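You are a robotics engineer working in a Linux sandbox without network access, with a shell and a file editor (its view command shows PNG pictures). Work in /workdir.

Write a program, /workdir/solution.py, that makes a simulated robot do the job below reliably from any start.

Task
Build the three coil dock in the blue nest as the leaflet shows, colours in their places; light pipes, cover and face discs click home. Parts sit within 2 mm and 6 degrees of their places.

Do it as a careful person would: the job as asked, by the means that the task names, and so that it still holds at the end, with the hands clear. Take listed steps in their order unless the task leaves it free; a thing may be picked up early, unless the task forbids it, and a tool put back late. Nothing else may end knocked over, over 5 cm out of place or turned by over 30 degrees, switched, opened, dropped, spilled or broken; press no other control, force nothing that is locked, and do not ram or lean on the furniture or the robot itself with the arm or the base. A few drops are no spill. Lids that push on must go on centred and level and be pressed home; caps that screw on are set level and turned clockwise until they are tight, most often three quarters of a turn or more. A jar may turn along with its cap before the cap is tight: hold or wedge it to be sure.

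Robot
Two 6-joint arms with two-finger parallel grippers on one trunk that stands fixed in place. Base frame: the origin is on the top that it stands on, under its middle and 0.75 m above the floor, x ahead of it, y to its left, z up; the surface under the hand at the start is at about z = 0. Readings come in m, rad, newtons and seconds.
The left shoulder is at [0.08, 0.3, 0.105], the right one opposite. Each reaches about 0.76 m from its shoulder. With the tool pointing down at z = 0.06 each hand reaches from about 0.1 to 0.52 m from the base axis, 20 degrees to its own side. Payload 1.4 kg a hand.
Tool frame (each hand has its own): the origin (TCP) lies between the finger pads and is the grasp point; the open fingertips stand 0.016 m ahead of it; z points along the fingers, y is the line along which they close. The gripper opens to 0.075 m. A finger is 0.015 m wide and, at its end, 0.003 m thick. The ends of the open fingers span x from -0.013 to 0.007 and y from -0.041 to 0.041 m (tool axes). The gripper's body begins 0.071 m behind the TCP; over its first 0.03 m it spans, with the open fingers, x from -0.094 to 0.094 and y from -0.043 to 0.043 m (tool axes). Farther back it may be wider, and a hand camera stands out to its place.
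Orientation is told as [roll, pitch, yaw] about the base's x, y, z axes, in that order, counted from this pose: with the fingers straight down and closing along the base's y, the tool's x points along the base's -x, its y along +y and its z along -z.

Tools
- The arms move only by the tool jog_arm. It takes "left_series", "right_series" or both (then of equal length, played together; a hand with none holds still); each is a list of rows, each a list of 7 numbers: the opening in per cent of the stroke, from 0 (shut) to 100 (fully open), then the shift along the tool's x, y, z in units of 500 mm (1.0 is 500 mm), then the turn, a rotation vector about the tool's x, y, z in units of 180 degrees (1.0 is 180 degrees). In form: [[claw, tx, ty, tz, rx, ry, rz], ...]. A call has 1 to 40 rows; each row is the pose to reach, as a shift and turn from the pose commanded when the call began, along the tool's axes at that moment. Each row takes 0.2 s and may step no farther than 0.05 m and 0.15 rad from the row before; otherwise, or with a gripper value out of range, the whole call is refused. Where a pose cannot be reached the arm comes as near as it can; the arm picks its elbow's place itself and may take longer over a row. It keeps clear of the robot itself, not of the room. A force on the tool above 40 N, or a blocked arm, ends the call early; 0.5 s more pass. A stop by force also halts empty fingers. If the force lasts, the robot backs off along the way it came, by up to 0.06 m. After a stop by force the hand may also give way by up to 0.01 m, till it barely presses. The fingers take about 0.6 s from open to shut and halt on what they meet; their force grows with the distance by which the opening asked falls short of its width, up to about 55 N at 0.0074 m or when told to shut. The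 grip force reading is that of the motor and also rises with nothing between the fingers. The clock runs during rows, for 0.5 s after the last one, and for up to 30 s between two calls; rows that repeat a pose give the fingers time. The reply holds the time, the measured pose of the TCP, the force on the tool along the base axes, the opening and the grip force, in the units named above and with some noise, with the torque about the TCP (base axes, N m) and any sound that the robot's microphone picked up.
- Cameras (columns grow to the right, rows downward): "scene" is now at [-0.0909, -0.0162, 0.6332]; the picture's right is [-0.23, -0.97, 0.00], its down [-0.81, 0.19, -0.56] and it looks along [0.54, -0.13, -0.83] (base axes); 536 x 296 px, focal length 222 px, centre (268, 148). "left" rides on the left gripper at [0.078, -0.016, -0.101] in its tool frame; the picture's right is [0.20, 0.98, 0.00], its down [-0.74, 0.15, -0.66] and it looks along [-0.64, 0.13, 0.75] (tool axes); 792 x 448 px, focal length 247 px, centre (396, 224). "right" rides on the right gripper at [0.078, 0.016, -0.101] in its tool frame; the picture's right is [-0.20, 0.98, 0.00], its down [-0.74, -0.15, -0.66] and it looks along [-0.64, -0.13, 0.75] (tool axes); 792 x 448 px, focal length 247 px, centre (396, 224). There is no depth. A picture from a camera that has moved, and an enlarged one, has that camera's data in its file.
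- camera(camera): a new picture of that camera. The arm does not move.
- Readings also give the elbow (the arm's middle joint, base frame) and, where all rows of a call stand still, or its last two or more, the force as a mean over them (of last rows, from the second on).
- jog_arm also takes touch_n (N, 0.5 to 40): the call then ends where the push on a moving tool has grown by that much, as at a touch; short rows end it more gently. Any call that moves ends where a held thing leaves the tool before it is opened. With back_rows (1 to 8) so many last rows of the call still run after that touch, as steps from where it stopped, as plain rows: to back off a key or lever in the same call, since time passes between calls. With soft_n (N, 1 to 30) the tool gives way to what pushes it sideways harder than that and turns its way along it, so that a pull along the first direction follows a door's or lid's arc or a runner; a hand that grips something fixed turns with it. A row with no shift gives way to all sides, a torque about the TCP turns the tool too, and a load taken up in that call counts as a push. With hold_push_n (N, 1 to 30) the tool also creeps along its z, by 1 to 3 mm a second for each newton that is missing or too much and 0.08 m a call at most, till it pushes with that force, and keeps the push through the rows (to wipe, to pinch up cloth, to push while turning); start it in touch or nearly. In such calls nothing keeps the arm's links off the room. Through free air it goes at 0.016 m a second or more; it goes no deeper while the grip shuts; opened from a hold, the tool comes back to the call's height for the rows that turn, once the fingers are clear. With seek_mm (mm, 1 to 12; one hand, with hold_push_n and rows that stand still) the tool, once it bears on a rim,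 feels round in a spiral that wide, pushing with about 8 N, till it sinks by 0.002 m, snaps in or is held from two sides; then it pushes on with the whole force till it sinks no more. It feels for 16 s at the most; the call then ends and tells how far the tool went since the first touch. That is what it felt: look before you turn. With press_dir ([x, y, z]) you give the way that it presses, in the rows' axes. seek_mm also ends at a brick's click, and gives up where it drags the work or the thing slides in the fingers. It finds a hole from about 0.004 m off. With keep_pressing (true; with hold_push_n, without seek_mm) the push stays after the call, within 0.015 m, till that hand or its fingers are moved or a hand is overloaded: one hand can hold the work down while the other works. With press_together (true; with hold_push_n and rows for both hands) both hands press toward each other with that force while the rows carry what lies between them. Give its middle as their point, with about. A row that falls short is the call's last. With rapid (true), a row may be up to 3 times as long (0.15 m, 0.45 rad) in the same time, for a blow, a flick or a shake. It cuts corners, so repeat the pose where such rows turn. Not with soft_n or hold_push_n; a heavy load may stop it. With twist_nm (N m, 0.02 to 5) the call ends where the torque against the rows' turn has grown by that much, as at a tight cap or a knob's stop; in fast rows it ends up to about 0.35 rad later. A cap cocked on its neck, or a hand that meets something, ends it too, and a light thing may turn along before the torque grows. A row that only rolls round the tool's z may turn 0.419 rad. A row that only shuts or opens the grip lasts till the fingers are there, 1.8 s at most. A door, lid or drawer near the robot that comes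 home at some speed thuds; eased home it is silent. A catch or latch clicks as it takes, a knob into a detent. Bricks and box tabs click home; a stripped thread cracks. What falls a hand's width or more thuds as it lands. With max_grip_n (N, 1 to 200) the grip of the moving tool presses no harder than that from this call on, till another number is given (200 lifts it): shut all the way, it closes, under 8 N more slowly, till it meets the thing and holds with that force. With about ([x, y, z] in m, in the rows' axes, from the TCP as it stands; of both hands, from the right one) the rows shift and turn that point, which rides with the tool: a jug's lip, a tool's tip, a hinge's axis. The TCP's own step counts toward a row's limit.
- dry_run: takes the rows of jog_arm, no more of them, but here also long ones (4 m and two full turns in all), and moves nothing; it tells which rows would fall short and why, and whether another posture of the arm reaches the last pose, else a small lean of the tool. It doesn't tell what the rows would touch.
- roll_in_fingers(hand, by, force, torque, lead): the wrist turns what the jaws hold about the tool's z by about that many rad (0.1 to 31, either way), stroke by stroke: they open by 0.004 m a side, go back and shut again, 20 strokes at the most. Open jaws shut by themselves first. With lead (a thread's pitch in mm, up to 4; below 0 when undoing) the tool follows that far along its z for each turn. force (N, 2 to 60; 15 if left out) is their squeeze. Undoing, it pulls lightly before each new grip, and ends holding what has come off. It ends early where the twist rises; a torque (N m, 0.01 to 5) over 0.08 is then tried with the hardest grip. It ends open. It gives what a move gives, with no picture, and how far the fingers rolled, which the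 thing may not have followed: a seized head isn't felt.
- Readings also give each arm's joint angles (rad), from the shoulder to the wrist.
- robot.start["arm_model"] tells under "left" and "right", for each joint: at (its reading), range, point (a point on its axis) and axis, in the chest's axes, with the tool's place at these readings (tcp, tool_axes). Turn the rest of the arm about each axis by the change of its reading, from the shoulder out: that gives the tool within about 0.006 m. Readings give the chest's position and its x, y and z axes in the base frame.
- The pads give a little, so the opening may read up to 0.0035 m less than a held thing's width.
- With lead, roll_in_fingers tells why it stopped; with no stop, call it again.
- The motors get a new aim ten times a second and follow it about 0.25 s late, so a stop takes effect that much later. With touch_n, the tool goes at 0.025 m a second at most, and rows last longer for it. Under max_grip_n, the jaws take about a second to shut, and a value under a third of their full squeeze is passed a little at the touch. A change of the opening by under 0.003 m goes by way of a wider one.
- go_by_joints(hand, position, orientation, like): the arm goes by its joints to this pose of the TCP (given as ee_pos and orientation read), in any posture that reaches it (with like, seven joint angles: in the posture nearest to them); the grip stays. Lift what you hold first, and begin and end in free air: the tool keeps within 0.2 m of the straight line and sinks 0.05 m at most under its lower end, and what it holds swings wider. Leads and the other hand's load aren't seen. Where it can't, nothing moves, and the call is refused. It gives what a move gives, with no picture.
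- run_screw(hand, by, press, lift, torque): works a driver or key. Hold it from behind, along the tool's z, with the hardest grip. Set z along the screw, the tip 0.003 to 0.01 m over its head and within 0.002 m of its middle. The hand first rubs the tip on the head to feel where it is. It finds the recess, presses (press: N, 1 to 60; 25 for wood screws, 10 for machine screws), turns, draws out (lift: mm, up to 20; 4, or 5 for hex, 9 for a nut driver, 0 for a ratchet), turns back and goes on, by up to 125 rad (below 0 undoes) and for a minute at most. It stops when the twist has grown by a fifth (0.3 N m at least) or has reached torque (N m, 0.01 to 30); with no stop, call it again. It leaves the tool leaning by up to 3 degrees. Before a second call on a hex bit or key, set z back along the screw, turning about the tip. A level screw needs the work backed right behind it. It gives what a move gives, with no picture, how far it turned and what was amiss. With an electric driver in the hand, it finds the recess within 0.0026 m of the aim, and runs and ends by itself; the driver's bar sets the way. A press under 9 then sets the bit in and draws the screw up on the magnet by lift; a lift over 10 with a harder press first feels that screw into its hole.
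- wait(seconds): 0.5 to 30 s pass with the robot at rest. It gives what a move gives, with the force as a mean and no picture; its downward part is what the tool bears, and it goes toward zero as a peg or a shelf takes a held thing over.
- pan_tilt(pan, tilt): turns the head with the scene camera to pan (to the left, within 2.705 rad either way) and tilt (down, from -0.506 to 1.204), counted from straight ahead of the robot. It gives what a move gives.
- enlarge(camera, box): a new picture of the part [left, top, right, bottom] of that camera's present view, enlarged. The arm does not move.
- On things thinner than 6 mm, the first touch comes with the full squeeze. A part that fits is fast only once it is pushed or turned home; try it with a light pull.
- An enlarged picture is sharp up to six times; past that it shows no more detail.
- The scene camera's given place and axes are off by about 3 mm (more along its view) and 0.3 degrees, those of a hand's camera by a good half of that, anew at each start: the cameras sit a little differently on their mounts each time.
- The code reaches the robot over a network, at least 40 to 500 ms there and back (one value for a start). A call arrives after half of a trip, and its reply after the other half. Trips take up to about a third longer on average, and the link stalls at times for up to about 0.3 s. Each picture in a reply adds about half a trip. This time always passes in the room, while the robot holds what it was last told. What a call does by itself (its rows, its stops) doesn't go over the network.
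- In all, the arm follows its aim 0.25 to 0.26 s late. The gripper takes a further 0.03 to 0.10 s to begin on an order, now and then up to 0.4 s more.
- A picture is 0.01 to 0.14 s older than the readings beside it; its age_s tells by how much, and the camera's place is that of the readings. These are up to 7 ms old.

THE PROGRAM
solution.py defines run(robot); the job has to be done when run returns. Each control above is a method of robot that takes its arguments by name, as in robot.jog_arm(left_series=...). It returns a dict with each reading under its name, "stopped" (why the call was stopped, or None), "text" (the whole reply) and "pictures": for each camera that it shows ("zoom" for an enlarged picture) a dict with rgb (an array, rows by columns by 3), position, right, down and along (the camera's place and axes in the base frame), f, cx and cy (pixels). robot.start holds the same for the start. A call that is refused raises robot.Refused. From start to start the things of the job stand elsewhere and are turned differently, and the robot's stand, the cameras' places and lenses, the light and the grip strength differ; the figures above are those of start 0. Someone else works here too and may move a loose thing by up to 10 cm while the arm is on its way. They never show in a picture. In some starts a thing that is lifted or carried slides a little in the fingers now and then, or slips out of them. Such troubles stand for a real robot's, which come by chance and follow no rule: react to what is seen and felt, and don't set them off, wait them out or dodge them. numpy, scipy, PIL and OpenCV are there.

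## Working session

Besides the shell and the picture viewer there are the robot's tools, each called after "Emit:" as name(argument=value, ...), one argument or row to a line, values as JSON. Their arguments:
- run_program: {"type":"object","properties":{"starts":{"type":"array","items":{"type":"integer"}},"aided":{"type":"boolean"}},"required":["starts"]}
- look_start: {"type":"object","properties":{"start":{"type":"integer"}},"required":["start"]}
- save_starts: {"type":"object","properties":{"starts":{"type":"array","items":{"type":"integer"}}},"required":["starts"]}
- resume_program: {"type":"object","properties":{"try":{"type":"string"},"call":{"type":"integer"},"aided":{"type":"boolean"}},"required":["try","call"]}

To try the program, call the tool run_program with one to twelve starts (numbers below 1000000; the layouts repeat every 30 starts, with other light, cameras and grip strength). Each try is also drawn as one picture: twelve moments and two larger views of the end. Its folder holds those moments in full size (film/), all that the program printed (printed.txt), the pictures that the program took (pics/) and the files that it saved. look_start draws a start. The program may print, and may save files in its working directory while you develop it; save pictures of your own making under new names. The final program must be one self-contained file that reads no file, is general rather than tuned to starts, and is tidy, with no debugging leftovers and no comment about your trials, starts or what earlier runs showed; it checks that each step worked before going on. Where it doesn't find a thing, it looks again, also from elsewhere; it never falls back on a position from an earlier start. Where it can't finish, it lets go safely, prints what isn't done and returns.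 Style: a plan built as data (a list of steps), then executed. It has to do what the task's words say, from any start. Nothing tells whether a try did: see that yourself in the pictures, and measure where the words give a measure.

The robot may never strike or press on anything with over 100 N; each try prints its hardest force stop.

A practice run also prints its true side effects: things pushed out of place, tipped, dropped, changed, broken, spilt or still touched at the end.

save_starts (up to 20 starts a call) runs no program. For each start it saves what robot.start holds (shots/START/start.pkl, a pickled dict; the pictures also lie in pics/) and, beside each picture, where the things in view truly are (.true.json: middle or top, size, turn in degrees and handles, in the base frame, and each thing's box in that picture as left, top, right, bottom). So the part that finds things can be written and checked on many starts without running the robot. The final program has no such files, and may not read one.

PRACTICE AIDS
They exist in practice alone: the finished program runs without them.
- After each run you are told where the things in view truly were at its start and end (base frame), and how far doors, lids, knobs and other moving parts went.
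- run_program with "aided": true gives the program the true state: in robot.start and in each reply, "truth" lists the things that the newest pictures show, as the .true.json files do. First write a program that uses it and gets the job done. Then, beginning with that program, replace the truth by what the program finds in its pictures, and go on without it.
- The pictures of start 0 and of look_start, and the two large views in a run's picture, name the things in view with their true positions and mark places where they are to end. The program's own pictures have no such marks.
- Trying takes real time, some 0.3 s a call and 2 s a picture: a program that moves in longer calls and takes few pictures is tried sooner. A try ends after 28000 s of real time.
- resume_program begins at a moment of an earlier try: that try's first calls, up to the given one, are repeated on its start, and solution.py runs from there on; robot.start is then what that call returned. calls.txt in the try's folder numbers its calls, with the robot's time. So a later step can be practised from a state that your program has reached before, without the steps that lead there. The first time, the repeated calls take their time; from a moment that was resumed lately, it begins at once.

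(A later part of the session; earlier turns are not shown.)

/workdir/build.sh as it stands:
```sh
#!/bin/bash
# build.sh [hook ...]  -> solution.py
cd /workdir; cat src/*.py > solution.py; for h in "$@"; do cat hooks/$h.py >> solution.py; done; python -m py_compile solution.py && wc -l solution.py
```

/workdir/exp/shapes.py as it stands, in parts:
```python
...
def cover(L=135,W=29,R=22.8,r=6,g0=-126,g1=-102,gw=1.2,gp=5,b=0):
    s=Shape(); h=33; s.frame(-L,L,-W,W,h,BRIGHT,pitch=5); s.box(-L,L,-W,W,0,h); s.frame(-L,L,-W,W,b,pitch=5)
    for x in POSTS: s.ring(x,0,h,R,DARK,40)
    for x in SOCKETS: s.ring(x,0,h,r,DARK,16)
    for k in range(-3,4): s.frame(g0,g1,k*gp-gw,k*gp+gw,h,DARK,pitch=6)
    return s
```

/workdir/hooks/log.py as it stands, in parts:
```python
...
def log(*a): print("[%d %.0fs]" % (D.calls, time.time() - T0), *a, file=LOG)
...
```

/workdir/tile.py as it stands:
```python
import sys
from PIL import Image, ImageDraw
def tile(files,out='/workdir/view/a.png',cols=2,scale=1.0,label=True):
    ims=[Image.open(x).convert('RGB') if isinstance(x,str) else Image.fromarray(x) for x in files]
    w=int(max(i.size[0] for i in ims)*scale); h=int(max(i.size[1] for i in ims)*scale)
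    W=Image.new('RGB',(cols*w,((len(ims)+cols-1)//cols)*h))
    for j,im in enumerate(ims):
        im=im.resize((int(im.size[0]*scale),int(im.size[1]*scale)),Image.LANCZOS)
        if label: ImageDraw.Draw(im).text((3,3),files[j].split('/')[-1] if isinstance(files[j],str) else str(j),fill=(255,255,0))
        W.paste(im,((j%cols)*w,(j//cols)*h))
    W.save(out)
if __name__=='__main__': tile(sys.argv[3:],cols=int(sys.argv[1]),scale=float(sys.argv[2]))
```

```bash
cd /workdir
head -75 runs/011_start20/log.txt | cut -c1-190; for s in 20 14 25; do echo == $s; grep -E "CHECK|TROUBLE|!!|Error|FAIL" runs/011_start$s/log.txt | cut -c1-90; done
```

```text
[1 1s]   grip left 75.0 -> 74.9 N 0.0
[2 2s] calibrated True [  74.9  -16.  -101.5]
[3 2s]   grip right 75.0 -> 75.1 N 0.0
[4 3s] calibrated True [  79.9   17.3 -104.2]
[6 7s]   move left n=35  at [311.2 302.2 402.1] err [-1.2  2.2 -1.5] dq [-11  -4   4   3  -6  -7] mv [  -18 -1149   403  -649    -2   -16] F [-0. -1.  0.] w 74.9
[8 12s]   move right n=36  at [ 312.3 -301.3  402.9] err [-0.  -1.3 -0.7] dq [-1  2 -2  4  4 -6] mv [   -8 -1145   427  -676     7   -15] F [ 0. -0.  0.] w 75.1
[30 25s] things 18 []
[30 26s] TAKE floor [0.17, 0.138, 0.0] left cost 0.3 pitch -0 yaw -158 -> -165
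[32 32s]   move left n=51  at [278.9 -41.6 151.5] err [ 0.4 -0.3  1.5] dq [  0   7 -18  11   3   4] mv [1017 1336 -839  752    8   10] F [ 0.  0. -0.] w 74.9
[33 34s]   see#1 left nest  OK 0.86 n=291 r(-1.5 -1.5 0.5) t(6.3 -5.4 -1.5) cpu 0.4
[35 39s]   move left n=47  at [171.8 136.4  69.3] err [-1.  -0.6 -1.2] dq [ 4  1  4 -5 -3  1] mv [  184  -917  1430  -382   -40 -1564] F [0. 0. 0.] w 38.1
[36 41s]   see#2 left floor  OK 0.84 n=518 r(0.1 -0.5 -0.5) t(3.5 -2.6 2.5) cpu 0.5
[37 42s]   move left n=4  at [170.8 135.3  53.6] err [ 0.2 -1.1 -0.1] dq [ 0  7 -5  0 -1  1] mv [ 13  18  43 -68   1   9] F [1. 0. 0.] w 18.1
[38 43s]   see#3 left floor  OK 0.82 n=521 r(0.1 -0.1 -0.1) t(0.5 -0.5 0.1) cpu 0.1
[39 44s]   move left n=7  at [170.1 136.9  32.1] err [-0.2  0.7 -0.6] dq [-3 -3  4 -3 -3  1] mv [  1  19  76 -99   0   4] F [ 1. -1.  1.] w 18.1
[40 46s]   see#4 left floor  OK 0.82 n=490 r(-0.0 -0.1 0.1) t(-0.2 -0.5 0.1) cpu 0.1
[41 47s]   grip left 0.0 -> 7.1 N 49.6
[42 49s]   move left n=12  at [169.9 136.7  70. ] err [-0.6  0.   0.3] dq [ 2 -4  2  0 -1 -1] mv [   2  -49 -122  170    0   -1] F [-0. -0. -2.] w 7.1
[43 51s]   see#5 left floor HELD OK 0.80 n=447 r(-0.1 0.0 0.1) t(0.1 0.0 0.0) cpu 0.3
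[45 58s]   move left n=41  at [302.7 -74.1  59.4] err [-0.6 -0.2  0.2] dq [  0  -8  12 -11  -5  -1] mv [ -117   950 -1080   129    -2  -228] F [-0.  0. -1.] w 7.1
[46 59s]   see#6 left nest  OK 0.76 n=112 r(-0.4 -0.2 -0.1) t(-1.4 -2.0 0.3) cpu 0.2
[47 61s]   see#7 left floor HELD OK 0.76 0.74 n=447 r(-0.0 0.0 -0.0) t(-0.0 0.0 -0.0) cpu 0.4
[48 62s]   move left n=5  at [301.9 -72.6  47.2] err [-0.7  0.2 -2. ] dq [ 1  3  2 -1 -2  3] mv [  1   5  38 -32  -4   0] F [ 0. -1. -1.] w 7.1
[49 63s]   see#8 left nest  OK 0.86 n=162 r(0.5 -0.3 -0.0) t(1.4 -0.9 -2.5) cpu 0.0
[49 64s]   see#9 left floor HELD OK 0.76 0.76 n=398 r(0.0 0.0 -0.0) t(0.0 0.0 0.0) cpu 0.4
[50 65s]   move left n=2  at [299.7 -71.3  45.7] err [-1.8 -0.1 -2.1] dq [ 3  3  2  0 -3  2] mv [ 11  -5  21 -23   4   5] F [-0.  0. -1.] w 7.1
[51 66s]   see#10 left nest  OK 0.85 n=183 r(0.2 -0.1 -0.1) t(0.4 -0.8 0.2) cpu 0.0
[51 67s]   see#11 left floor HELD OK 0.79 0.79 n=401 r(-0.0 0.0 0.0) t(0.0 0.0 -0.0) cpu 0.4
[52 68s]   move left n=2  at [300.4 -70.7  45.9] err [-0.9  0.2 -1.9] dq [ 0  4  0  1 -4  1] mv [ 0 -2  2 -2  1 -1] F [ 0.  0. -2.] w 7.1
[53 69s]   see#12 left nest  OK 0.85 n=180 r(0.1 -0.1 0.0) t(-0.0 0.1 0.2) cpu 0.0
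[53 69s]   see#13 left floor HELD OK 0.79 0.79 n=398 r(0.0 0.0 0.0) t(-0.0 0.0 0.0) cpu 0.4
[54 70s]   move left n=2  at [300.2 -70.5  46.5] err [-1.   0.1 -1.2] dq [ 1 -2  8 -7 -4  1] mv [  1  -8  11 -10   2   1] F [ 1. -2. -2.] w 7.1
[55 71s]   see#14 left nest  OK 0.86 n=170 r(0.1 -0.1 0.1) t(-0.1 0.4 0.4) cpu 0.0
[55 72s]   see#15 left floor HELD OK 0.79 0.79 n=400 r(0.0 0.0 0.0) t(0.0 -0.0 -0.0) cpu 0.4
[56 73s]   move left n=2  at [300.4 -69.9  46. ] err [-0.7  0.5 -1.7] dq [ 0 -1  8 -5 -1 -3] mv [-5  0  1  0  3 -4] F [ 1. -2.  0.] w 7.1
[57 75s]   move left n=5  at [300.9 -69.4  40.9] err [-0.2  1.1  0.1] dq [ 0 -1  2  2  3 -1] mv [  2   3  16 -18   4   2] F [-1.  2.  0.] w 7.1
[58 76s]   move left n=2 push 3 at [300.2 -69.9  40.3] err [-0.9  0.6 -0.4] dq [ 0  0  1  3 -2 -1] mv [ 0  2 -2  1 -5  0] F [-1.  3.  2.] w 7.1
[59 77s]   see#16 left nest  OK 0.83 n=211 r(-0.0 0.1 -0.1) t(-0.3 -0.9 -1.3) cpu 0.0
[59 77s]   see#17 left floor HELD OK 0.79 0.69 n=371 r(-0.0 -0.0 0.0) t(0.0 0.1 0.1) cpu 0.3
[60 78s]   grip left 15.8 -> 15.9 N 0.0
[61 80s]   move left n=9  at [300.3 -72.9  69.7] err [ 0.4 -0.8  1.4] dq [ 1 -2 -3  0  2 -2] mv [  2 -12 -98 105   2  -2] F [ 0. -1. -1.] w 15.9
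[62 81s]   see#18 left nest  OK 0.86 n=230 r(0.1 -0.1 0.0) t(-0.1 0.7 0.5) cpu 0.0
[63 82s]   see#19 left floor  OK 0.81 n=517 r(-0.2 0.0 -0.0) t(-0.4 0.0 1.5) cpu 0.3
[63 82s] CHECK floor r(-0.2 0.0 -0.0) t(-0.2 -0.1 1.3) errs [ -3.  14.  -4.  25.  28. -17.] fric [2. 3. 2. 3. 4. 3.] bias [ 2. -1. -0. -0.  2.  0.]
[63 82s] TAKE board [0.335, 0.255, 0.014] left cost 0.8 pitch 8 yaw -90 -> -90
[64 86s]   move left n=36  at [334.5 259.2  60. ] err [-0.5 -0.1 -0. ] dq [ 2 -5  6 -3  1 -4] mv [-878 -595  828 -264 -126  439] F [ 2. -1.  0.] w 74.9
[65 88s]   see#20 left board  OK 0.82 n=338 r(-0.4 0.4 -0.2) t(-5.2 -3.4 -1.6) cpu 0.2
[66 89s]   move left n=5  at [333.6 262.6  43.6] err [-0.1  0.6  0.8] dq [ 1 -4  1  0  5  4] mv [-12  14  59 -64   8  -7] F [-1. -0. -0.] w 59.6
[67 90s]   see#21 left board  OK 0.81 n=349 r(-0.2 0.2 0.0) t(-0.1 -0.6 -0.4) cpu 0.0
[68 91s]   move left n=7  at [333.1 261.6  25.1] err [-0.5 -0.3 -0.8] dq [ 0 -1  4 -4 -2 -2] mv [  5  27  49 -72  -5  -5] F [-1. -0.  1.] w 59.6
[69 92s]   see#22 left board  OK 0.79 n=349 r(-0.1 0.1 -0.0) t(0.5 -0.6 -0.1) cpu 0.0
[70 94s]   grip left 0.0 -> 48.7 N 16.9
[71 97s]   move left n=11  at [334.7 261.5  58.8] err [ 1.  -0.8  0.1] dq [ 2  6 -7  3  1  0] mv [   2  -38 -103  141    0    0] F [-2. -0. -2.] w 48.7
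[72 98s]   see#23 left board HELD OK 0.73 0.73 n=337 r(-0.2 0.0 -0.1) t(-0.2 0.2 0.2) cpu 0.3
[74 108s]   move left n=41  at [294.9 -64.3  64.4] err [-2.2  1.  -1.4] dq [6 0 6 2 7 2] mv [ 812  641 -914  176   66  815] F [-1.  1. -1.] w 48.7
[75 109s]   see#24 left nest  OK 0.90 n=54 r(0.0 -0.2 -0.0) t(1.1 0.5 -0.1) cpu 0.1
[76 110s]   see#25 left board HELD OK 0.75 0.75 n=336 r(-0.4 0.1 -0.0) t(-0.0 -0.1 0.2) cpu 0.3
[77 111s]   move left n=5  at [296.7 -65.4  55.7] err [-0.5 -0.   0.1] dq [ 1  2 -3  4  1  1] mv [ -7  -3  39 -49  -3   0] F [ 0. -2.  0.] w 48.7
[78 113s]   see#26 left nest  OK 0.90 n=67 r(0.1 -0.0 -0.0) t(0.4 -0.4 -0.1) cpu 0.1
[78 113s]   see#27 left board HELD OK 0.68 0.69 n=222 r(-0.1 0.1 -0.0) t(-0.0 -0.0 0.2) cpu 0.3
[79 115s]   move left n=8  at [296.8 -65.3  47.2] err [-0.3  0.2  0.7] dq [-1 -1 -1  2 -1  4] mv [  1  -4  41 -42   0   5] F [ 1. -1. -0.] w 48.7
[80 119s]   move left n=9 push 3 at [297.  -64.7  31.7] err [-0.1  0.8  0.7] dq [ 0  0 -2  6  1  2] mv [  3   8  49 -53   3  -2] F [-1.  1.  9.] w 48.7
[81 120s]   see#28 left nest  OK 0.83 n=177 r(-0.1 0.2 0.1) t(0.2 -0.2 -1.7) cpu 0.1
[81 120s]   see#29 left board HELD OK 0.74 0.74 n=287 r(-0.1 -0.0 0.0) t(-0.1 -0.0 0.2) cpu 0.3
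[82 122s]   grip left 57.0 -> 56.6 N 0.2
[83 124s]   move left n=8  at [298.1 -66.2  61. ] err [ 0.6 -0.9  1.5] dq [  0   2 -10   5   1   1] mv [  0  -6 -93  96   1   1] F [ 0. -1. -1.] w 56.6
[84 125s]   see#30 left nest  OK 0.80 n=278 r(0.1 -0.3 -0.0) t(0.8 0.5 1.4) cpu 0.1
[85 126s]   see#31 left board  OK 0.83 n=321 r(0.2 -0.0 0.1) t(-0.9 0.0 1.5) cpu 0.1
[85 126s] CHECK board r(0.3 -0.0 0.1) t(-0.4 0.1 1.0) errs [ -1.  16.  -8.  26.  26. -18.] fric [2. 5. 2. 3. 3. 4.] bias [ 0. -1.  2. -1.  0.  1.]
[85 126s] TAKE fan [0.508, -0.383, 0.0] right cost 1.4 pitch 8 yaw -40 -> 90
[87 132s]   move left n=50  at [311. 300. 404.] err [-1.4 -0.   0.4] dq [ 3 -6  3 -1  4  0] mv [-1022 -1400   572  -430    74   551] F [-0.  0. -0.] w 56.6
[89 137s]   move right n=40  at [296.  -69.9 120.5] err [-1.6  0.4  0.5] dq [ 3 -4  3  0 -2  5] mv [ 777 1095 -333  630   -6   11] F [1. 0. 1.] w 75.1
[90 139s]   see#32 right nest  OK 0.91 n=889 r(0.0 1.2 -2.1) t(-7.9 1.3 -0.5) cpu 0.6
[92 146s]   move right n=56  at [ 504.4 -383.7   49.5] err [-0.4 -3.3 -2.5] dq [-6  1  8 -9  4 -2] mv [-984  405 -376 -167   58  520] F [-1.  1. -0.] w 56.0
[93 147s]   see#33 right fan  OK 0.89 n=144 r(1.2 -0.8 -0.8) t(7.1 1.4 -4.8) cpu 0.2
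== 20
[63 82s] CHECK floor r(-0.2 0.0 -0.0) t(-0.2 -0.1 1.3) errs [ -3.  14.  -4.  25.  28. -17.
[85 126s] CHECK board r(0.3 -0.0 0.1) t(-0.4 0.1 1.0) errs [ -1.  16.  -8.  26.  26. -18.]
[116 187s] CHECK fan r(-6.5 -0.7 -0.1) t(0.1 -0.2 0.6) errs [ -0.  16.  -6.  29.   3. -45.
[134 218s]   !! jog_arm None ['heard: snap']
[140 230s]   see#58 right light pipe HELD FAIL 0.86 n=17 r(0.1 0.2 0.0) t(0.0 -0.1 -0.2) c
[144 235s] CHECK light pipe r(0.7 0.3 -0.0) t(0.0 0.1 0.1) errs [ -1.  19. -11.  30.   4. 
[169 279s]   !! jog_arm None ['heard: snap']
[176 296s]   see#76 right light pipe HELD FAIL 0.91 n=19 r(-0.3 -0.1 -0.0) t(0.1 0.1 -0.2)
[180 301s] CHECK light pipe r(-0.3 0.8 0.0) t(0.1 -0.3 -0.1) errs [  2.  15.  -8.  27.   3
[202 344s]   !! jog_arm None ['heard: snap']
[208 359s]   see#94 right light pipe HELD FAIL 0.92 n=17 r(0.0 -0.2 0.0) t(-0.1 0.1 -0.2) 
[212 365s] CHECK light pipe r(-0.3 -0.4 -0.0) t(0.2 0.2 0.4) errs [  2.  13.  -4.  25.   5
[238 418s] CHECK heat sink r(-0.1 0.2 0.0) t(-0.1 0.0 1.0) errs [  0.  12.   0.  23.   5. 
[262 474s] CHECK heat sink r(-0.1 -0.3 -0.0) t(-0.1 0.1 1.0) errs [  2.  11.   1.  22.   5
[294 538s] CHECK heat sink r(-0.1 0.4 0.0) t(0.2 -0.0 1.1) errs [  3.   8.   4.  20.   5. 
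[323 596s] CHECK ferrite r(0.7 -3.8 0.0) t(-0.7 -0.2 -0.0) errs [  4.   7.   5.  20.   4. 
[347 650s] CHECK ferrite r(1.0 -5.7 0.1) t(-0.7 -0.7 -0.2) errs [  5.   8.   5.  19.   3. 
[370 702s] CHECK ferrite r(8.2 -8.7 0.6) t(-2.0 -2.6 2.3) errs [  5.   8.   4.  19.   3. -
[398 754s] CHECK blue coil r(0.2 -0.3 0.0) t(-0.1 -0.2 0.1) errs [  6.   8.   4.  19.   3.
[421 800s] CHECK yellow coil r(-0.0 -0.3 -0.0) t(0.0 -0.1 -0.0) errs [  7.   8.   4.  20. 
[446 847s] CHECK red coil r(0.7 -0.4 0.0) t(-0.1 -0.2 0.1) errs [  7.   9.   2.  20.   2. 
[461 901s]   see#235 left nest  FAIL 0.87 n=3 r(0.1 -0.0 0.1) t(-0.2 1.1 0.0) cpu 0.1
[461 901s] TROUBLE the dock is not seen clearly
== 14
[68 80s] CHECK floor r(0.2 -0.2 -0.1) t(0.1 -0.3 0.6) errs [ 38. -16.  16. -49.  51. -42.]
[97 137s] CHECK board r(-0.2 -0.4 0.0) t(0.4 -0.0 0.8) errs [ 37. -10.   9. -48.  53. -43.
[126 186s] CHECK fan r(-0.4 6.8 0.0) t(-0.5 -0.4 -0.4) errs [ 34. -14.  15. -47.  51. -49.
[142 217s]   !! jog_arm None ['heard: snap']
[149 232s]   see#59 right light pipe HELD FAIL 0.91 n=17 r(-0.0 0.3 0.0) t(0.2 -0.3 -0.5) 
[153 237s] CHECK light pipe r(1.3 0.8 -0.0) t(-0.1 0.1 -0.1) errs [ 34. -18.  20. -49.  51
[178 289s]   !! jog_arm None ['heard: snap']
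[184 303s]   see#77 right light pipe HELD FAIL 0.93 n=18 r(-0.1 0.3 -0.0) t(0.2 -0.1 -0.2)
[188 309s] CHECK light pipe r(-0.0 0.7 0.0) t(-0.1 -0.1 0.1) errs [ 31. -21.  24. -50.  50
[206 350s]   !! jog_arm None ['heard: snap']
[213 368s]   see#89 right light pipe HELD FAIL 0.87 n=17 r(0.3 0.4 0.0) t(-0.1 0.0 0.2) cp
[217 375s] CHECK light pipe r(-0.0 -0.1 -0.0) t(-0.2 0.1 -0.3) errs [ 33. -19.  22. -49.  
[243 446s] CHECK heat sink r(0.2 -0.0 0.0) t(0.1 -0.1 0.9) errs [ 33. -18.  20. -49.  51. 
[254 469s]   see#109 right heat sink HELD FAIL 0.39 0.38 n=171 r(8.9 -12.4 -2.4) t(-0.2 1.
[254 469s] TROUBLE the heat sink is not in the fingers
== 25
[69 69s] CHECK floor r(0.4 -0.1 0.0) t(0.4 0.0 1.1) errs [ 13.   1.   8. -26.   9. -67.] f
[104 130s] CHECK board r(-0.6 0.2 0.1) t(-0.3 -0.3 1.0) errs [ 11.   3.   6. -24.  22.  -0
[128 176s] CHECK fan r(-1.0 -0.0 -0.2) t(-0.4 0.1 0.7) errs [ 12.   2.   5. -22.   9. -70.
[147 207s]   !! jog_arm None ['heard: snap']
[153 218s]   see#58 right light pipe HELD FAIL 0.94 n=17 r(0.2 0.2 -0.0) t(0.0 -0.0 -0.1) 
[157 223s] CHECK light pipe r(0.2 0.8 -0.0) t(-0.1 -0.1 0.0) errs [ 14.  -2.   8. -25.   9
[181 264s]   !! jog_arm None ['heard: snap']
[186 274s]   see#76 right light pipe HELD FAIL 0.94 n=17 r(0.2 -0.0 -0.0) t(-0.0 0.1 0.2) 
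[190 279s] CHECK light pipe r(0.4 0.3 -0.0) t(-0.1 0.1 -0.0) errs [ 14.  -3.   9. -26.   8
[209 313s]   !! jog_arm None ['heard: snap']
[216 326s]   see#90 right light pipe HELD FAIL 0.92 n=20 r(0.3 0.0 0.0) t(-0.1 -0.0 -0.2) 
[220 331s] CHECK light pipe r(0.5 -0.5 0.0) t(-0.1 0.3 -0.3) errs [ 13.  -4.  10. -25.   7
[243 381s] CHECK heat sink r(-0.0 0.4 0.0) t(0.1 -0.0 1.3) errs [ 14.  -4.  10. -26.   7. 
[268 435s] CHECK heat sink r(-0.2 -0.1 -0.0) t(-0.0 0.0 0.6) errs [ 13.  -6.  12. -27.   7
[296 497s] CHECK heat sink r(0.6 0.4 -0.0) t(0.2 -0.1 0.5) errs [ 13.  -6.  12. -27.   6. 
[297 504s]   !! jog_arm None ['heard: pop, pop']
[326 554s] CHECK ferrite r(1.1 -3.2 0.0) t(-0.4 -0.1 0.8) errs [ 12.  -7.  13. -28.   6. -
[350 607s] CHECK ferrite r(3.2 -2.5 0.1) t(-0.7 -0.4 -0.5) errs [ 12.  -8.  15. -29.   5. 
[381 670s] CHECK ferrite r(3.5 -3.1 0.1) t(-0.7 -0.1 0.1) errs [ 11.  -8.  15. -29.   4. -
[405 713s] CHECK blue coil r(0.1 -0.3 0.0) t(-0.3 0.2 0.9) errs [ 11.  -9.  16. -29.   4. 
[428 759s] CHECK yellow coil r(-0.1 -0.5 -0.0) t(-0.0 -0.1 -0.0) errs [ 10.  -9.  16. -29.
[449 805s] CHECK red coil r(0.1 -0.7 0.0) t(-0.3 0.2 0.7) errs [ 10.  -9.  17. -29.   3. -
[464 860s]   see#231 left nest  FAIL 0.00 n=0 r(0.0 0.0 0.0) t(0.0 0.0 0.0) cpu 0.1
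[464 860s] TROUBLE the dock is not seen clearly
```

```bash
cd /workdir && grep -nE "^\[(29[0-8]) " runs/011_start25/log.txt | cut -c1-190; sed -n '/TAKE light pipe/,/CHECK light/p' runs/011_start20/log.txt | head -44 | cut -c1-170; grep -B2 "CHECK f[ae]" runs/011_start20/log.txt | grep -v nest | cut -c1-100; tail -12 runs/011_start14/log.txt | cut -c1-170
```

```text
297:[290 478s]   move right n=7  at [ 299.1 -247.7   55.9] err [-0.4  0.2 -0. ] dq [1 0 0 1 0 0] mv [  4   9  25 -34   0   1] F [ 1. -0.  1.] w 32.0
298:[291 487s]   move right n=8 push 3 at [ 298.9 -247.9   42.4] err [-0.5 -0.   0.4] dq [-3 -2  1  2 -5  0] mv [ -8  14  40 -56  -5   0] F [-0.  0.  8.] w 32.0
299:[292 488s]   see#135 right nest  OK 0.79 n=649 r(-0.0 -0.1 -0.0) t(0.0 -0.0 -0.7) cpu 0.1
300:[292 488s]   see#136 right heat sink HELD OK 0.90 n=147 r(0.1 0.1 -0.4) t(-0.0 0.0 -0.0) cpu 0.0
301:[293 492s]   grip right 42.0 -> 42.4 N 0.1
302:[294 495s]   move right n=7  at [ 298.8 -248.6   58.2] err [-0.2 -0.2  0.1] dq [ 0  1 -1  2  1  0] mv [  0 -23 -54  78   1   0] F [ 0.  0. -1.] w 42.4
303:[295 496s]   see#137 right nest  OK 0.80 n=695 r(0.0 -0.1 0.1) t(-1.3 -0.4 0.5) cpu 0.1
304:[296 497s]   see#138 right heat sink  OK 0.93 n=169 r(0.6 0.4 -0.9) t(0.5 -0.1 1.0) cpu 0.2
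305:[296 497s] CHECK heat sink r(0.6 0.4 -0.0) t(0.2 -0.1 0.5) errs [ 13.  -6.  12. -27.   6. -76.] fric [3. 2. 2. 3. 2. 3.] bias [-0.  2. -1. -1. -1.  1.]
306:[296 497s] TAKE ferrite [0.237, -0.48, 0.015] right cost 0.2 pitch -0 yaw -45 -> 75
307:[297 504s]   !! jog_arm None ['heard: pop, pop']
308:[297 504s]   move right n=31  at [ 234.6 -478.3   54.9] err [-0.5 -0.2 -1. ] dq [ 0  2  2 -2  4  3] mv [-962   11   -4  -22   16 -175] F [-0.  0.  1.] w 74.2
309:[298 505s]   see#139 right ferrite  OK 0.91 n=90 r(0.1 -0.2 0.1) t(1.9 3.4 1.0) cpu 0.2
[116 188s] TAKE light pipe [0.389, -0.147, 0.0] right cost 0.4 pitch -0 yaw 70 -> 45
[117 190s]   move right n=17  at [ 387.4 -149.1   61.3] err [-0.6  0.5 -1.2] dq [ 2  1  3 -2 -1  0] mv [-472  -81  190   26  108 -111] F [0. 0. 0.] w 40.1
[118 192s]   see#47 right light pipe  OK 0.91 n=82 r(0.0 0.1 -0.0) t(1.0 5.9 -1.2) cpu 0.2
[119 193s]   move right n=5  at [ 386.  -151.3   45.8] err [0.9 0.1 0.5] dq [-1 -2  0 -3  1 -1] mv [ -2  -8  79 -74   3  -1] F [-1. -1. -0.] w 21.7
[120 194s]   see#48 right light pipe  OK 0.84 n=82 r(0.1 0.2 0.0) t(0.6 0.0 -0.7) cpu 0.2
[121 196s]   move right n=7  at [ 384.5 -149.8   25.8] err [-0.6  1.4 -0.5] dq [ 4  1  1 -2 -1  4] mv [  9  22  51 -67   0   6] F [-0.  1.  1.] w 20.7
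[122 197s]   see#49 right light pipe  OK 0.65 n=82 r(0.3 0.3 0.1) t(1.0 -0.8 -1.0) cpu 0.2
[123 198s]   grip right 0.0 -> 8.5 N 39.8
[124 200s]   move right n=12  at [ 385.  -150.6   61.8] err [0.2 0.3 0.5] dq [ 1  2 -5  5  0 -2] mv [   0  -28 -106  136    1   -2] F [ 0.  0. -1.] w 8.5
[125 201s]   see#50 right light pipe HELD OK 0.86 n=27 r(0.4 0.4 0.0) t(-0.4 -0.2 -1.2) cpu 0.1
[126 205s]   move right n=18  at [292.6 -34.7  67.7] err [-1.5  1.5 -0.7] dq [ 3  2  0 -1 -7 -2] mv [327  18 -51  26  -8 760] F [-0.  0.  1.] w 8.4
[127 207s]   see#51 right nest  OK 0.79 n=738 r(0.0 0.2 0.1) t(-0.9 0.1 1.7) cpu 0.1
[128 208s]   see#52 right light pipe HELD OK 0.88 n=27 r(0.3 -0.0 0.0) t(0.2 -0.5 -0.9) cpu 0.0
[129 209s]   move right n=4  at [294.2 -36.8  58.6] err [ 0.4 -0.5 -0. ] dq [-2 -4  5 -5  2  4] mv [ -7  -7  38 -43   9   6] F [2. 2. 0.] w 8.4
[130 211s]   see#53 right nest  OK 0.78 n=723 r(0.0 0.0 0.1) t(-0.4 -0.1 0.6) cpu 0.1
[130 211s]   see#54 right light pipe HELD OK 0.92 n=27 r(0.1 0.2 0.0) t(0.1 -0.4 -0.6) cpu 0.0
[131 212s]   move right n=2  at [293.  -36.6  58.4] err [-0.7 -0.3  0.6] dq [ 0 -2  1  3 -1 -1] mv [ 7  1 -1  3 -4 -5] F [ 0.  0. -0.] w 8.4
[132 213s]   see#55 right nest  OK 0.78 n=715 r(-0.1 -0.0 0.1) t(-0.2 -0.7 0.2) cpu 0.1
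[132 213s]   see#56 right light pipe HELD OK 0.92 n=27 r(-0.0 0.3 0.0) t(0.1 -0.3 -0.6) cpu 0.0
[133 216s]   move right n=7  at [293.6 -35.9  50.9] err [-0.1  0.5  0.9] dq [ 2 -1 -3  2  2  3] mv [  2   5  23 -31   1   3] F [ 1. -0.  0.] w 8.4
[134 218s]   !! jog_arm None ['heard: snap']
[134 218s]   move right n=2 push 3 at [293.8 -36.1  49. ] err [ 0.1  0.4 -0.7] dq [ 1  2 -1 -1  1 -1] mv [-5  3  3 -4  0 -3] F [-0. -1.  0.] w 8.4
[135 220s]   move right n=2 push 8 at [293.6 -36.5  48.1] err [-0.1 -0.  -1.5] dq [ 0 -1  7 -8  0  0] mv [-1 -3  8 -7 -1  0] F [ 2.  2. 10.] w 8.4
[136 223s]   move right n=2 push 14 at [293.9 -36.4  47.1] err [ 0.2  0.1 -2.5] dq [ 0  3  6 -8  1 -1] mv [ 0  4 -1  0  1 -1] F [ 1.  1. 16.] w 8.4
[137 225s]   move right n=2 push 20 at [294.5 -36.2  46.7] err [ 0.9  0.3 -2.9] dq [ -1   4   6 -11   1   1] mv [-2  1  0 -3  0  2] F [ 2.  2. 20.] w 8.4
[138 227s]   move right n=2 push 26 at [293.1 -37.2  45.4] err [-0.6 -0.7 -4.3] dq [  0   3  14 -13   0  -3] mv [ 5 -1  8 -2 -2 -4] F [ 1.  0. 25.] w 8.4
[139 229s]   move right n=2  at [293.7 -36.3  50.4] err [0.1 0.1 0.7] dq [ 0 -6  5 -5  0 -1] mv [ 0 -9 -9  8  0  2] F [ 0. -0. -0.] w 8.4
[140 230s]   see#57 right nest  OK 0.71 n=649 r(0.1 -0.0 -0.0) t(0.1 -0.2 0.8) cpu 0.1
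[140 230s]   see#58 right light pipe HELD FAIL 0.86 n=17 r(0.1 0.2 0.0) t(0.0 -0.1 -0.2) cpu 0.0
[141 231s]   grip right 18.0 -> 17.5 N 0.1
[142 233s]   move right n=9  at [294.6 -35.7  76.5] err [0.6 0.6 0.4] dq [ 1  5 -9  5  2  0] mv [  0  -9 -91 102   2   0] F [ 1.  0. -0.] w 17.5
[143 234s]   see#59 right nest  OK 0.81 n=737 r(-0.0 0.1 -0.1) t(-0.1 0.0 0.5) cpu 0.1
[144 235s]   see#60 right light pipe  OK 0.87 n=62 r(0.8 0.4 0.0) t(-0.0 0.3 0.5) cpu 0.2
[144 235s] CHECK light pipe r(0.7 0.3 -0.0) t(0.0 0.1 0.1) errs [ -1.  19. -11.  30.   4. -46.] fric [2. 3. 2. 3. 2. 3.] bias [ 0. -2. -0. -1.  1. -1.]
[144 235s] TAKE light pipe [0.466, -0.373, 0.0] right cost 0.4 pitch -0 yaw -74 -> 45
[146 241s]   move right n=44  at [ 465.1 -369.8   64.5] err [-0.1  0.5  2. ] dq [ 1 -4 -1  3  1  2] mv [-1106   171  -212    58     1   978] F [ 0. -1. -0.] w 39.5
[147 242s]   see#61 right light pipe  OK 0.91 n=81 r(0.1 -1.2 -0.2) t(6.7 -2.6 -2.2) cpu 0.2
[148 244s]   move right n=5  at [ 461.5 -373.8   44.1] err [-0.7 -1.5 -1.3] dq [-3  3  1 -1  2 -3] mv [-13   2  83 -74   8 -10] F [ 1. -0.  0.] w 20.0
[149 245s]   see#62 right light pipe  OK 0.88 n=82 r(0.1 -0.6 -0.1) t(1.7 0.2 -1.7) cpu 0.2
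[150 246s]   move right n=7  at [ 462.4 -371.9   26.7] err [0.3 0.6 0.5] dq [ 2  0 -2  2  0  0] mv [  7  11  54 -67   0   2] F [-1. -0.  1.] w 20.0
[151 247s]   see#63 right light pipe  OK 0.89 n=82 r(0.0 -0.6 0.0) t(0.3 0.2 -1.6) cpu 0.2
[152 248s]   move right n=2  at [ 461.9 -372.6   25.7] err [-0.3  0.  -0.4] dq [1 1 1 0 2 3] mv [-3  3  3 -2  4  4] F [-2. -0.  0.] w 20.0
[153 249s]   grip right 0.0 -> 8.7 N 34.2
[154 252s]   move right n=12  at [ 463.  -374.1   61.6] err [ 0.3 -0.8  0.4] dq [-1 -1  0 -1  3  1] mv [   1  -21 -113  130    2    1] F [-0.  1. -1.] w 8.7
[116 187s]   see#46 right fan  OK 0.93 n=116 r(-7.1 -0.7 -0.2) t(0.1 -0.9 1.5) cpu 0.2
[116 187s] CHECK fan r(-6.5 -0.7 -0.1) t(0.1 -0.2 0.6) errs [ -0.  16.  -6.  29.   3. -45.] fric [2.
--
[323 596s]   see#160 right ferrite  OK 0.76 0.78 n=82 r(0.7 -3.9 0.0) t(-1.5 -0.7 1.5) cpu 0.5
[323 596s] CHECK ferrite r(0.7 -3.8 0.0) t(-0.7 -0.2 -0.0) errs [  4.   7.   5.  20.   4. -49.] fric
--
[347 650s]   see#172 right ferrite  OK 0.72 0.76 n=82 r(1.1 -5.9 -0.0) t(-1.8 -1.5 2.0) cpu 0.5
[347 650s] CHECK ferrite r(1.0 -5.7 0.1) t(-0.7 -0.7 -0.2) errs [  5.   8.   5.  19.   3. -49.] fric
--
[370 702s]   see#184 right ferrite  OK 0.67 0.77 n=82 r(8.2 -8.8 -0.0) t(-2.2 -2.7 2.6) cpu 0.6
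[370 702s] CHECK ferrite r(8.2 -8.7 0.6) t(-2.0 -2.6 2.3) errs [  5.   8.   4.  19.   3. -50.] fric 
[245 455s]   move right n=57  at [ 200.5 -678.6   49.5] err [-2.   0.6  1. ] dq [-4 -5  3  3  0 -2] mv [-1829   191  -238    45     7 -1215] F [-0.  0.  1.] w 63.9
[246 457s]   see#106 right heat sink  OK 0.56 0.92 n=184 r(-0.2 1.0 1.9) t(10.4 -8.3 3.7) cpu 0.5
[247 458s]   move right n=5  at [ 216.  -676.8   33.1] err [ 0.5  1.2 -0.4] dq [ 2 -1  3  0 -1  3] mv [ 46  32  14 -51  13  39] F [ 0. -0.  1.] w 44.4
[248 459s]   see#107 right heat sink  OK 0.78 n=184 r(-0.0 0.1 -0.1) t(0.2 0.4 0.7) cpu 0.2
[249 461s]   move right n=5  at [ 214.5 -677.4   22.7] err [-0.8  0.4  0.8] dq [-2 -3  1  3 -2  0] mv [ -7   7  31 -40   0  -2] F [-0.  1.  0.] w 44.4
[250 462s]   see#108 right heat sink  OK 0.71 n=184 r(-0.2 -0.1 0.0) t(0.3 -0.3 0.3) cpu 0.2
[251 463s]   move right n=2  at [ 216.6 -677.5   21.2] err [ 1.2  0.2 -0.7] dq [ 3  6 -6  5 -1  0] mv [ 9  7 -6  1  0  0] F [-2.  1. -0.] w 44.4
[252 465s]   grip right 0.0 -> 32.9 N 15.5
[253 468s]   move right n=10  at [ 216.5 -678.3   50.7] err [ 0.1 -0.   0.2] dq [ 1  1 -2  2  1  2] mv [  0 -23 -81 105   1   2] F [ 0. -1. -2.] w 32.9
[254 469s]   see#109 right heat sink HELD FAIL 0.39 0.38 n=171 r(8.9 -12.4 -2.4) t(-0.2 1.6 -1.4) cpu 0.3
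[254 469s] TROUBLE the heat sink is not in the fingers
[256 481s]   move right n=51  at [ 310.8 -299.   403.6] err [-1.5  1.   0. ] dq [ 0 -2 -3  7 -7 -5] mv [ 1063 -1259   294  -419   -23  1496] F [-1. -0. -1.] w 32.9
```

```bash
cd /workdir && cat > ov.py <<'E'
import sys
from tile import tile
# ov.py cols scale run:n ...
F=[]
for a in sys.argv[3:]:
    r,ns=a.split(':'); r=r.replace('_','_start')
    F+=['/workdir/runs/%s/ov/%03d.jpg'%(r,int(n)) for n in ns.split(',')]
tile(F,cols=int(sys.argv[1]),scale=float(sys.argv[2]))
E
python ov.py 3 0.66 011_20:46,50,60,183,184,235 011_14:106,108,109
```

```text
(no output)
```

View /workdir/view/a.png

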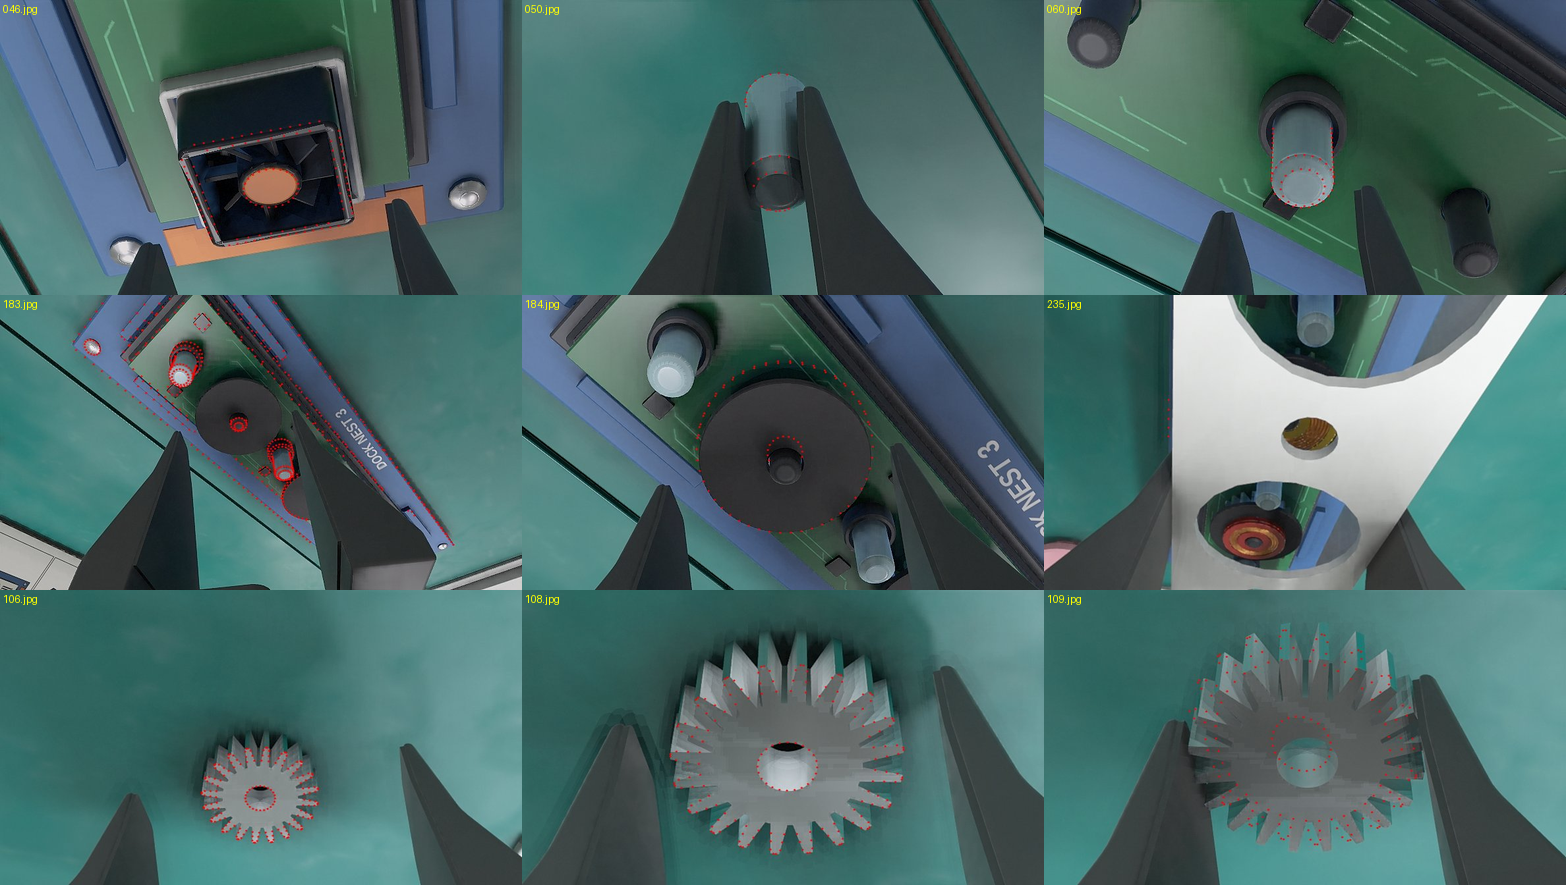

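```bash
cd /workdir && grep -E "see#.*(fan|ferrite|yellow|cover)" runs/011_start25/log.txt | awk '{print $3,$5,$6,$7,$8}' | tr '\n' ';' | cut -c1-1500; python ov.py 3 0.66 011_25:35,37,45,140,142,144,201,203,230
```

```text
see#35 fan OK 0.91 n=144;see#36 fan OK 0.87 n=144;see#37 fan OK 0.82 n=144;see#38 fan HELD OK 0.86;see#40 fan HELD OK 0.92;see#42 fan HELD OK 0.94;see#44 fan HELD OK 0.94;see#46 fan OK 0.95 n=116;see#139 ferrite OK 0.91 n=90;see#140 ferrite OK 0.91 n=90;see#141 ferrite OK 0.92 n=90;see#142 ferrite HELD OK 0.87;see#144 ferrite HELD OK 0.88;see#146 ferrite HELD OK 0.76;see#148 ferrite HELD OK 0.74;see#150 ferrite HELD OK 0.78;see#152 ferrite HELD OK 0.77;see#154 ferrite HELD OK 0.76;see#156 ferrite OK 0.73 0.74;see#157 ferrite OK 0.91 n=90;see#158 ferrite OK 0.91 n=90;see#159 ferrite OK 0.91 n=90;see#160 ferrite HELD OK 0.86;see#162 ferrite HELD OK 0.83;see#164 ferrite HELD OK 0.78;see#166 ferrite HELD OK 0.79;see#168 ferrite HELD OK 0.75;see#170 ferrite OK 0.74 0.76;see#171 ferrite OK 0.90 n=91;see#172 ferrite OK 0.92 n=90;see#173 ferrite OK 0.91 n=90;see#174 ferrite HELD OK 0.88;see#176 ferrite HELD OK 0.81;see#178 ferrite HELD OK 0.81;see#180 ferrite HELD OK 0.81;see#182 ferrite HELD OK 0.83;see#184 ferrite HELD OK 0.81;see#186 ferrite HELD OK 0.74;see#188 ferrite OK 0.72 0.75;see#203 yellow coil OK 0.95;see#204 yellow coil OK 0.95;see#205 yellow coil OK 0.93;see#206 yellow coil HELD OK;see#208 yellow coil HELD OK;see#210 yellow coil HELD OK;see#212 yellow coil HELD OK;see#214 yellow coil OK 0.97;see#227 cover OK 0.96 n=250;see#228 cover OK 0.96 n=257;see#229 cover OK 0.94 n=278;see#230 cover HELD OK 0.94;
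```

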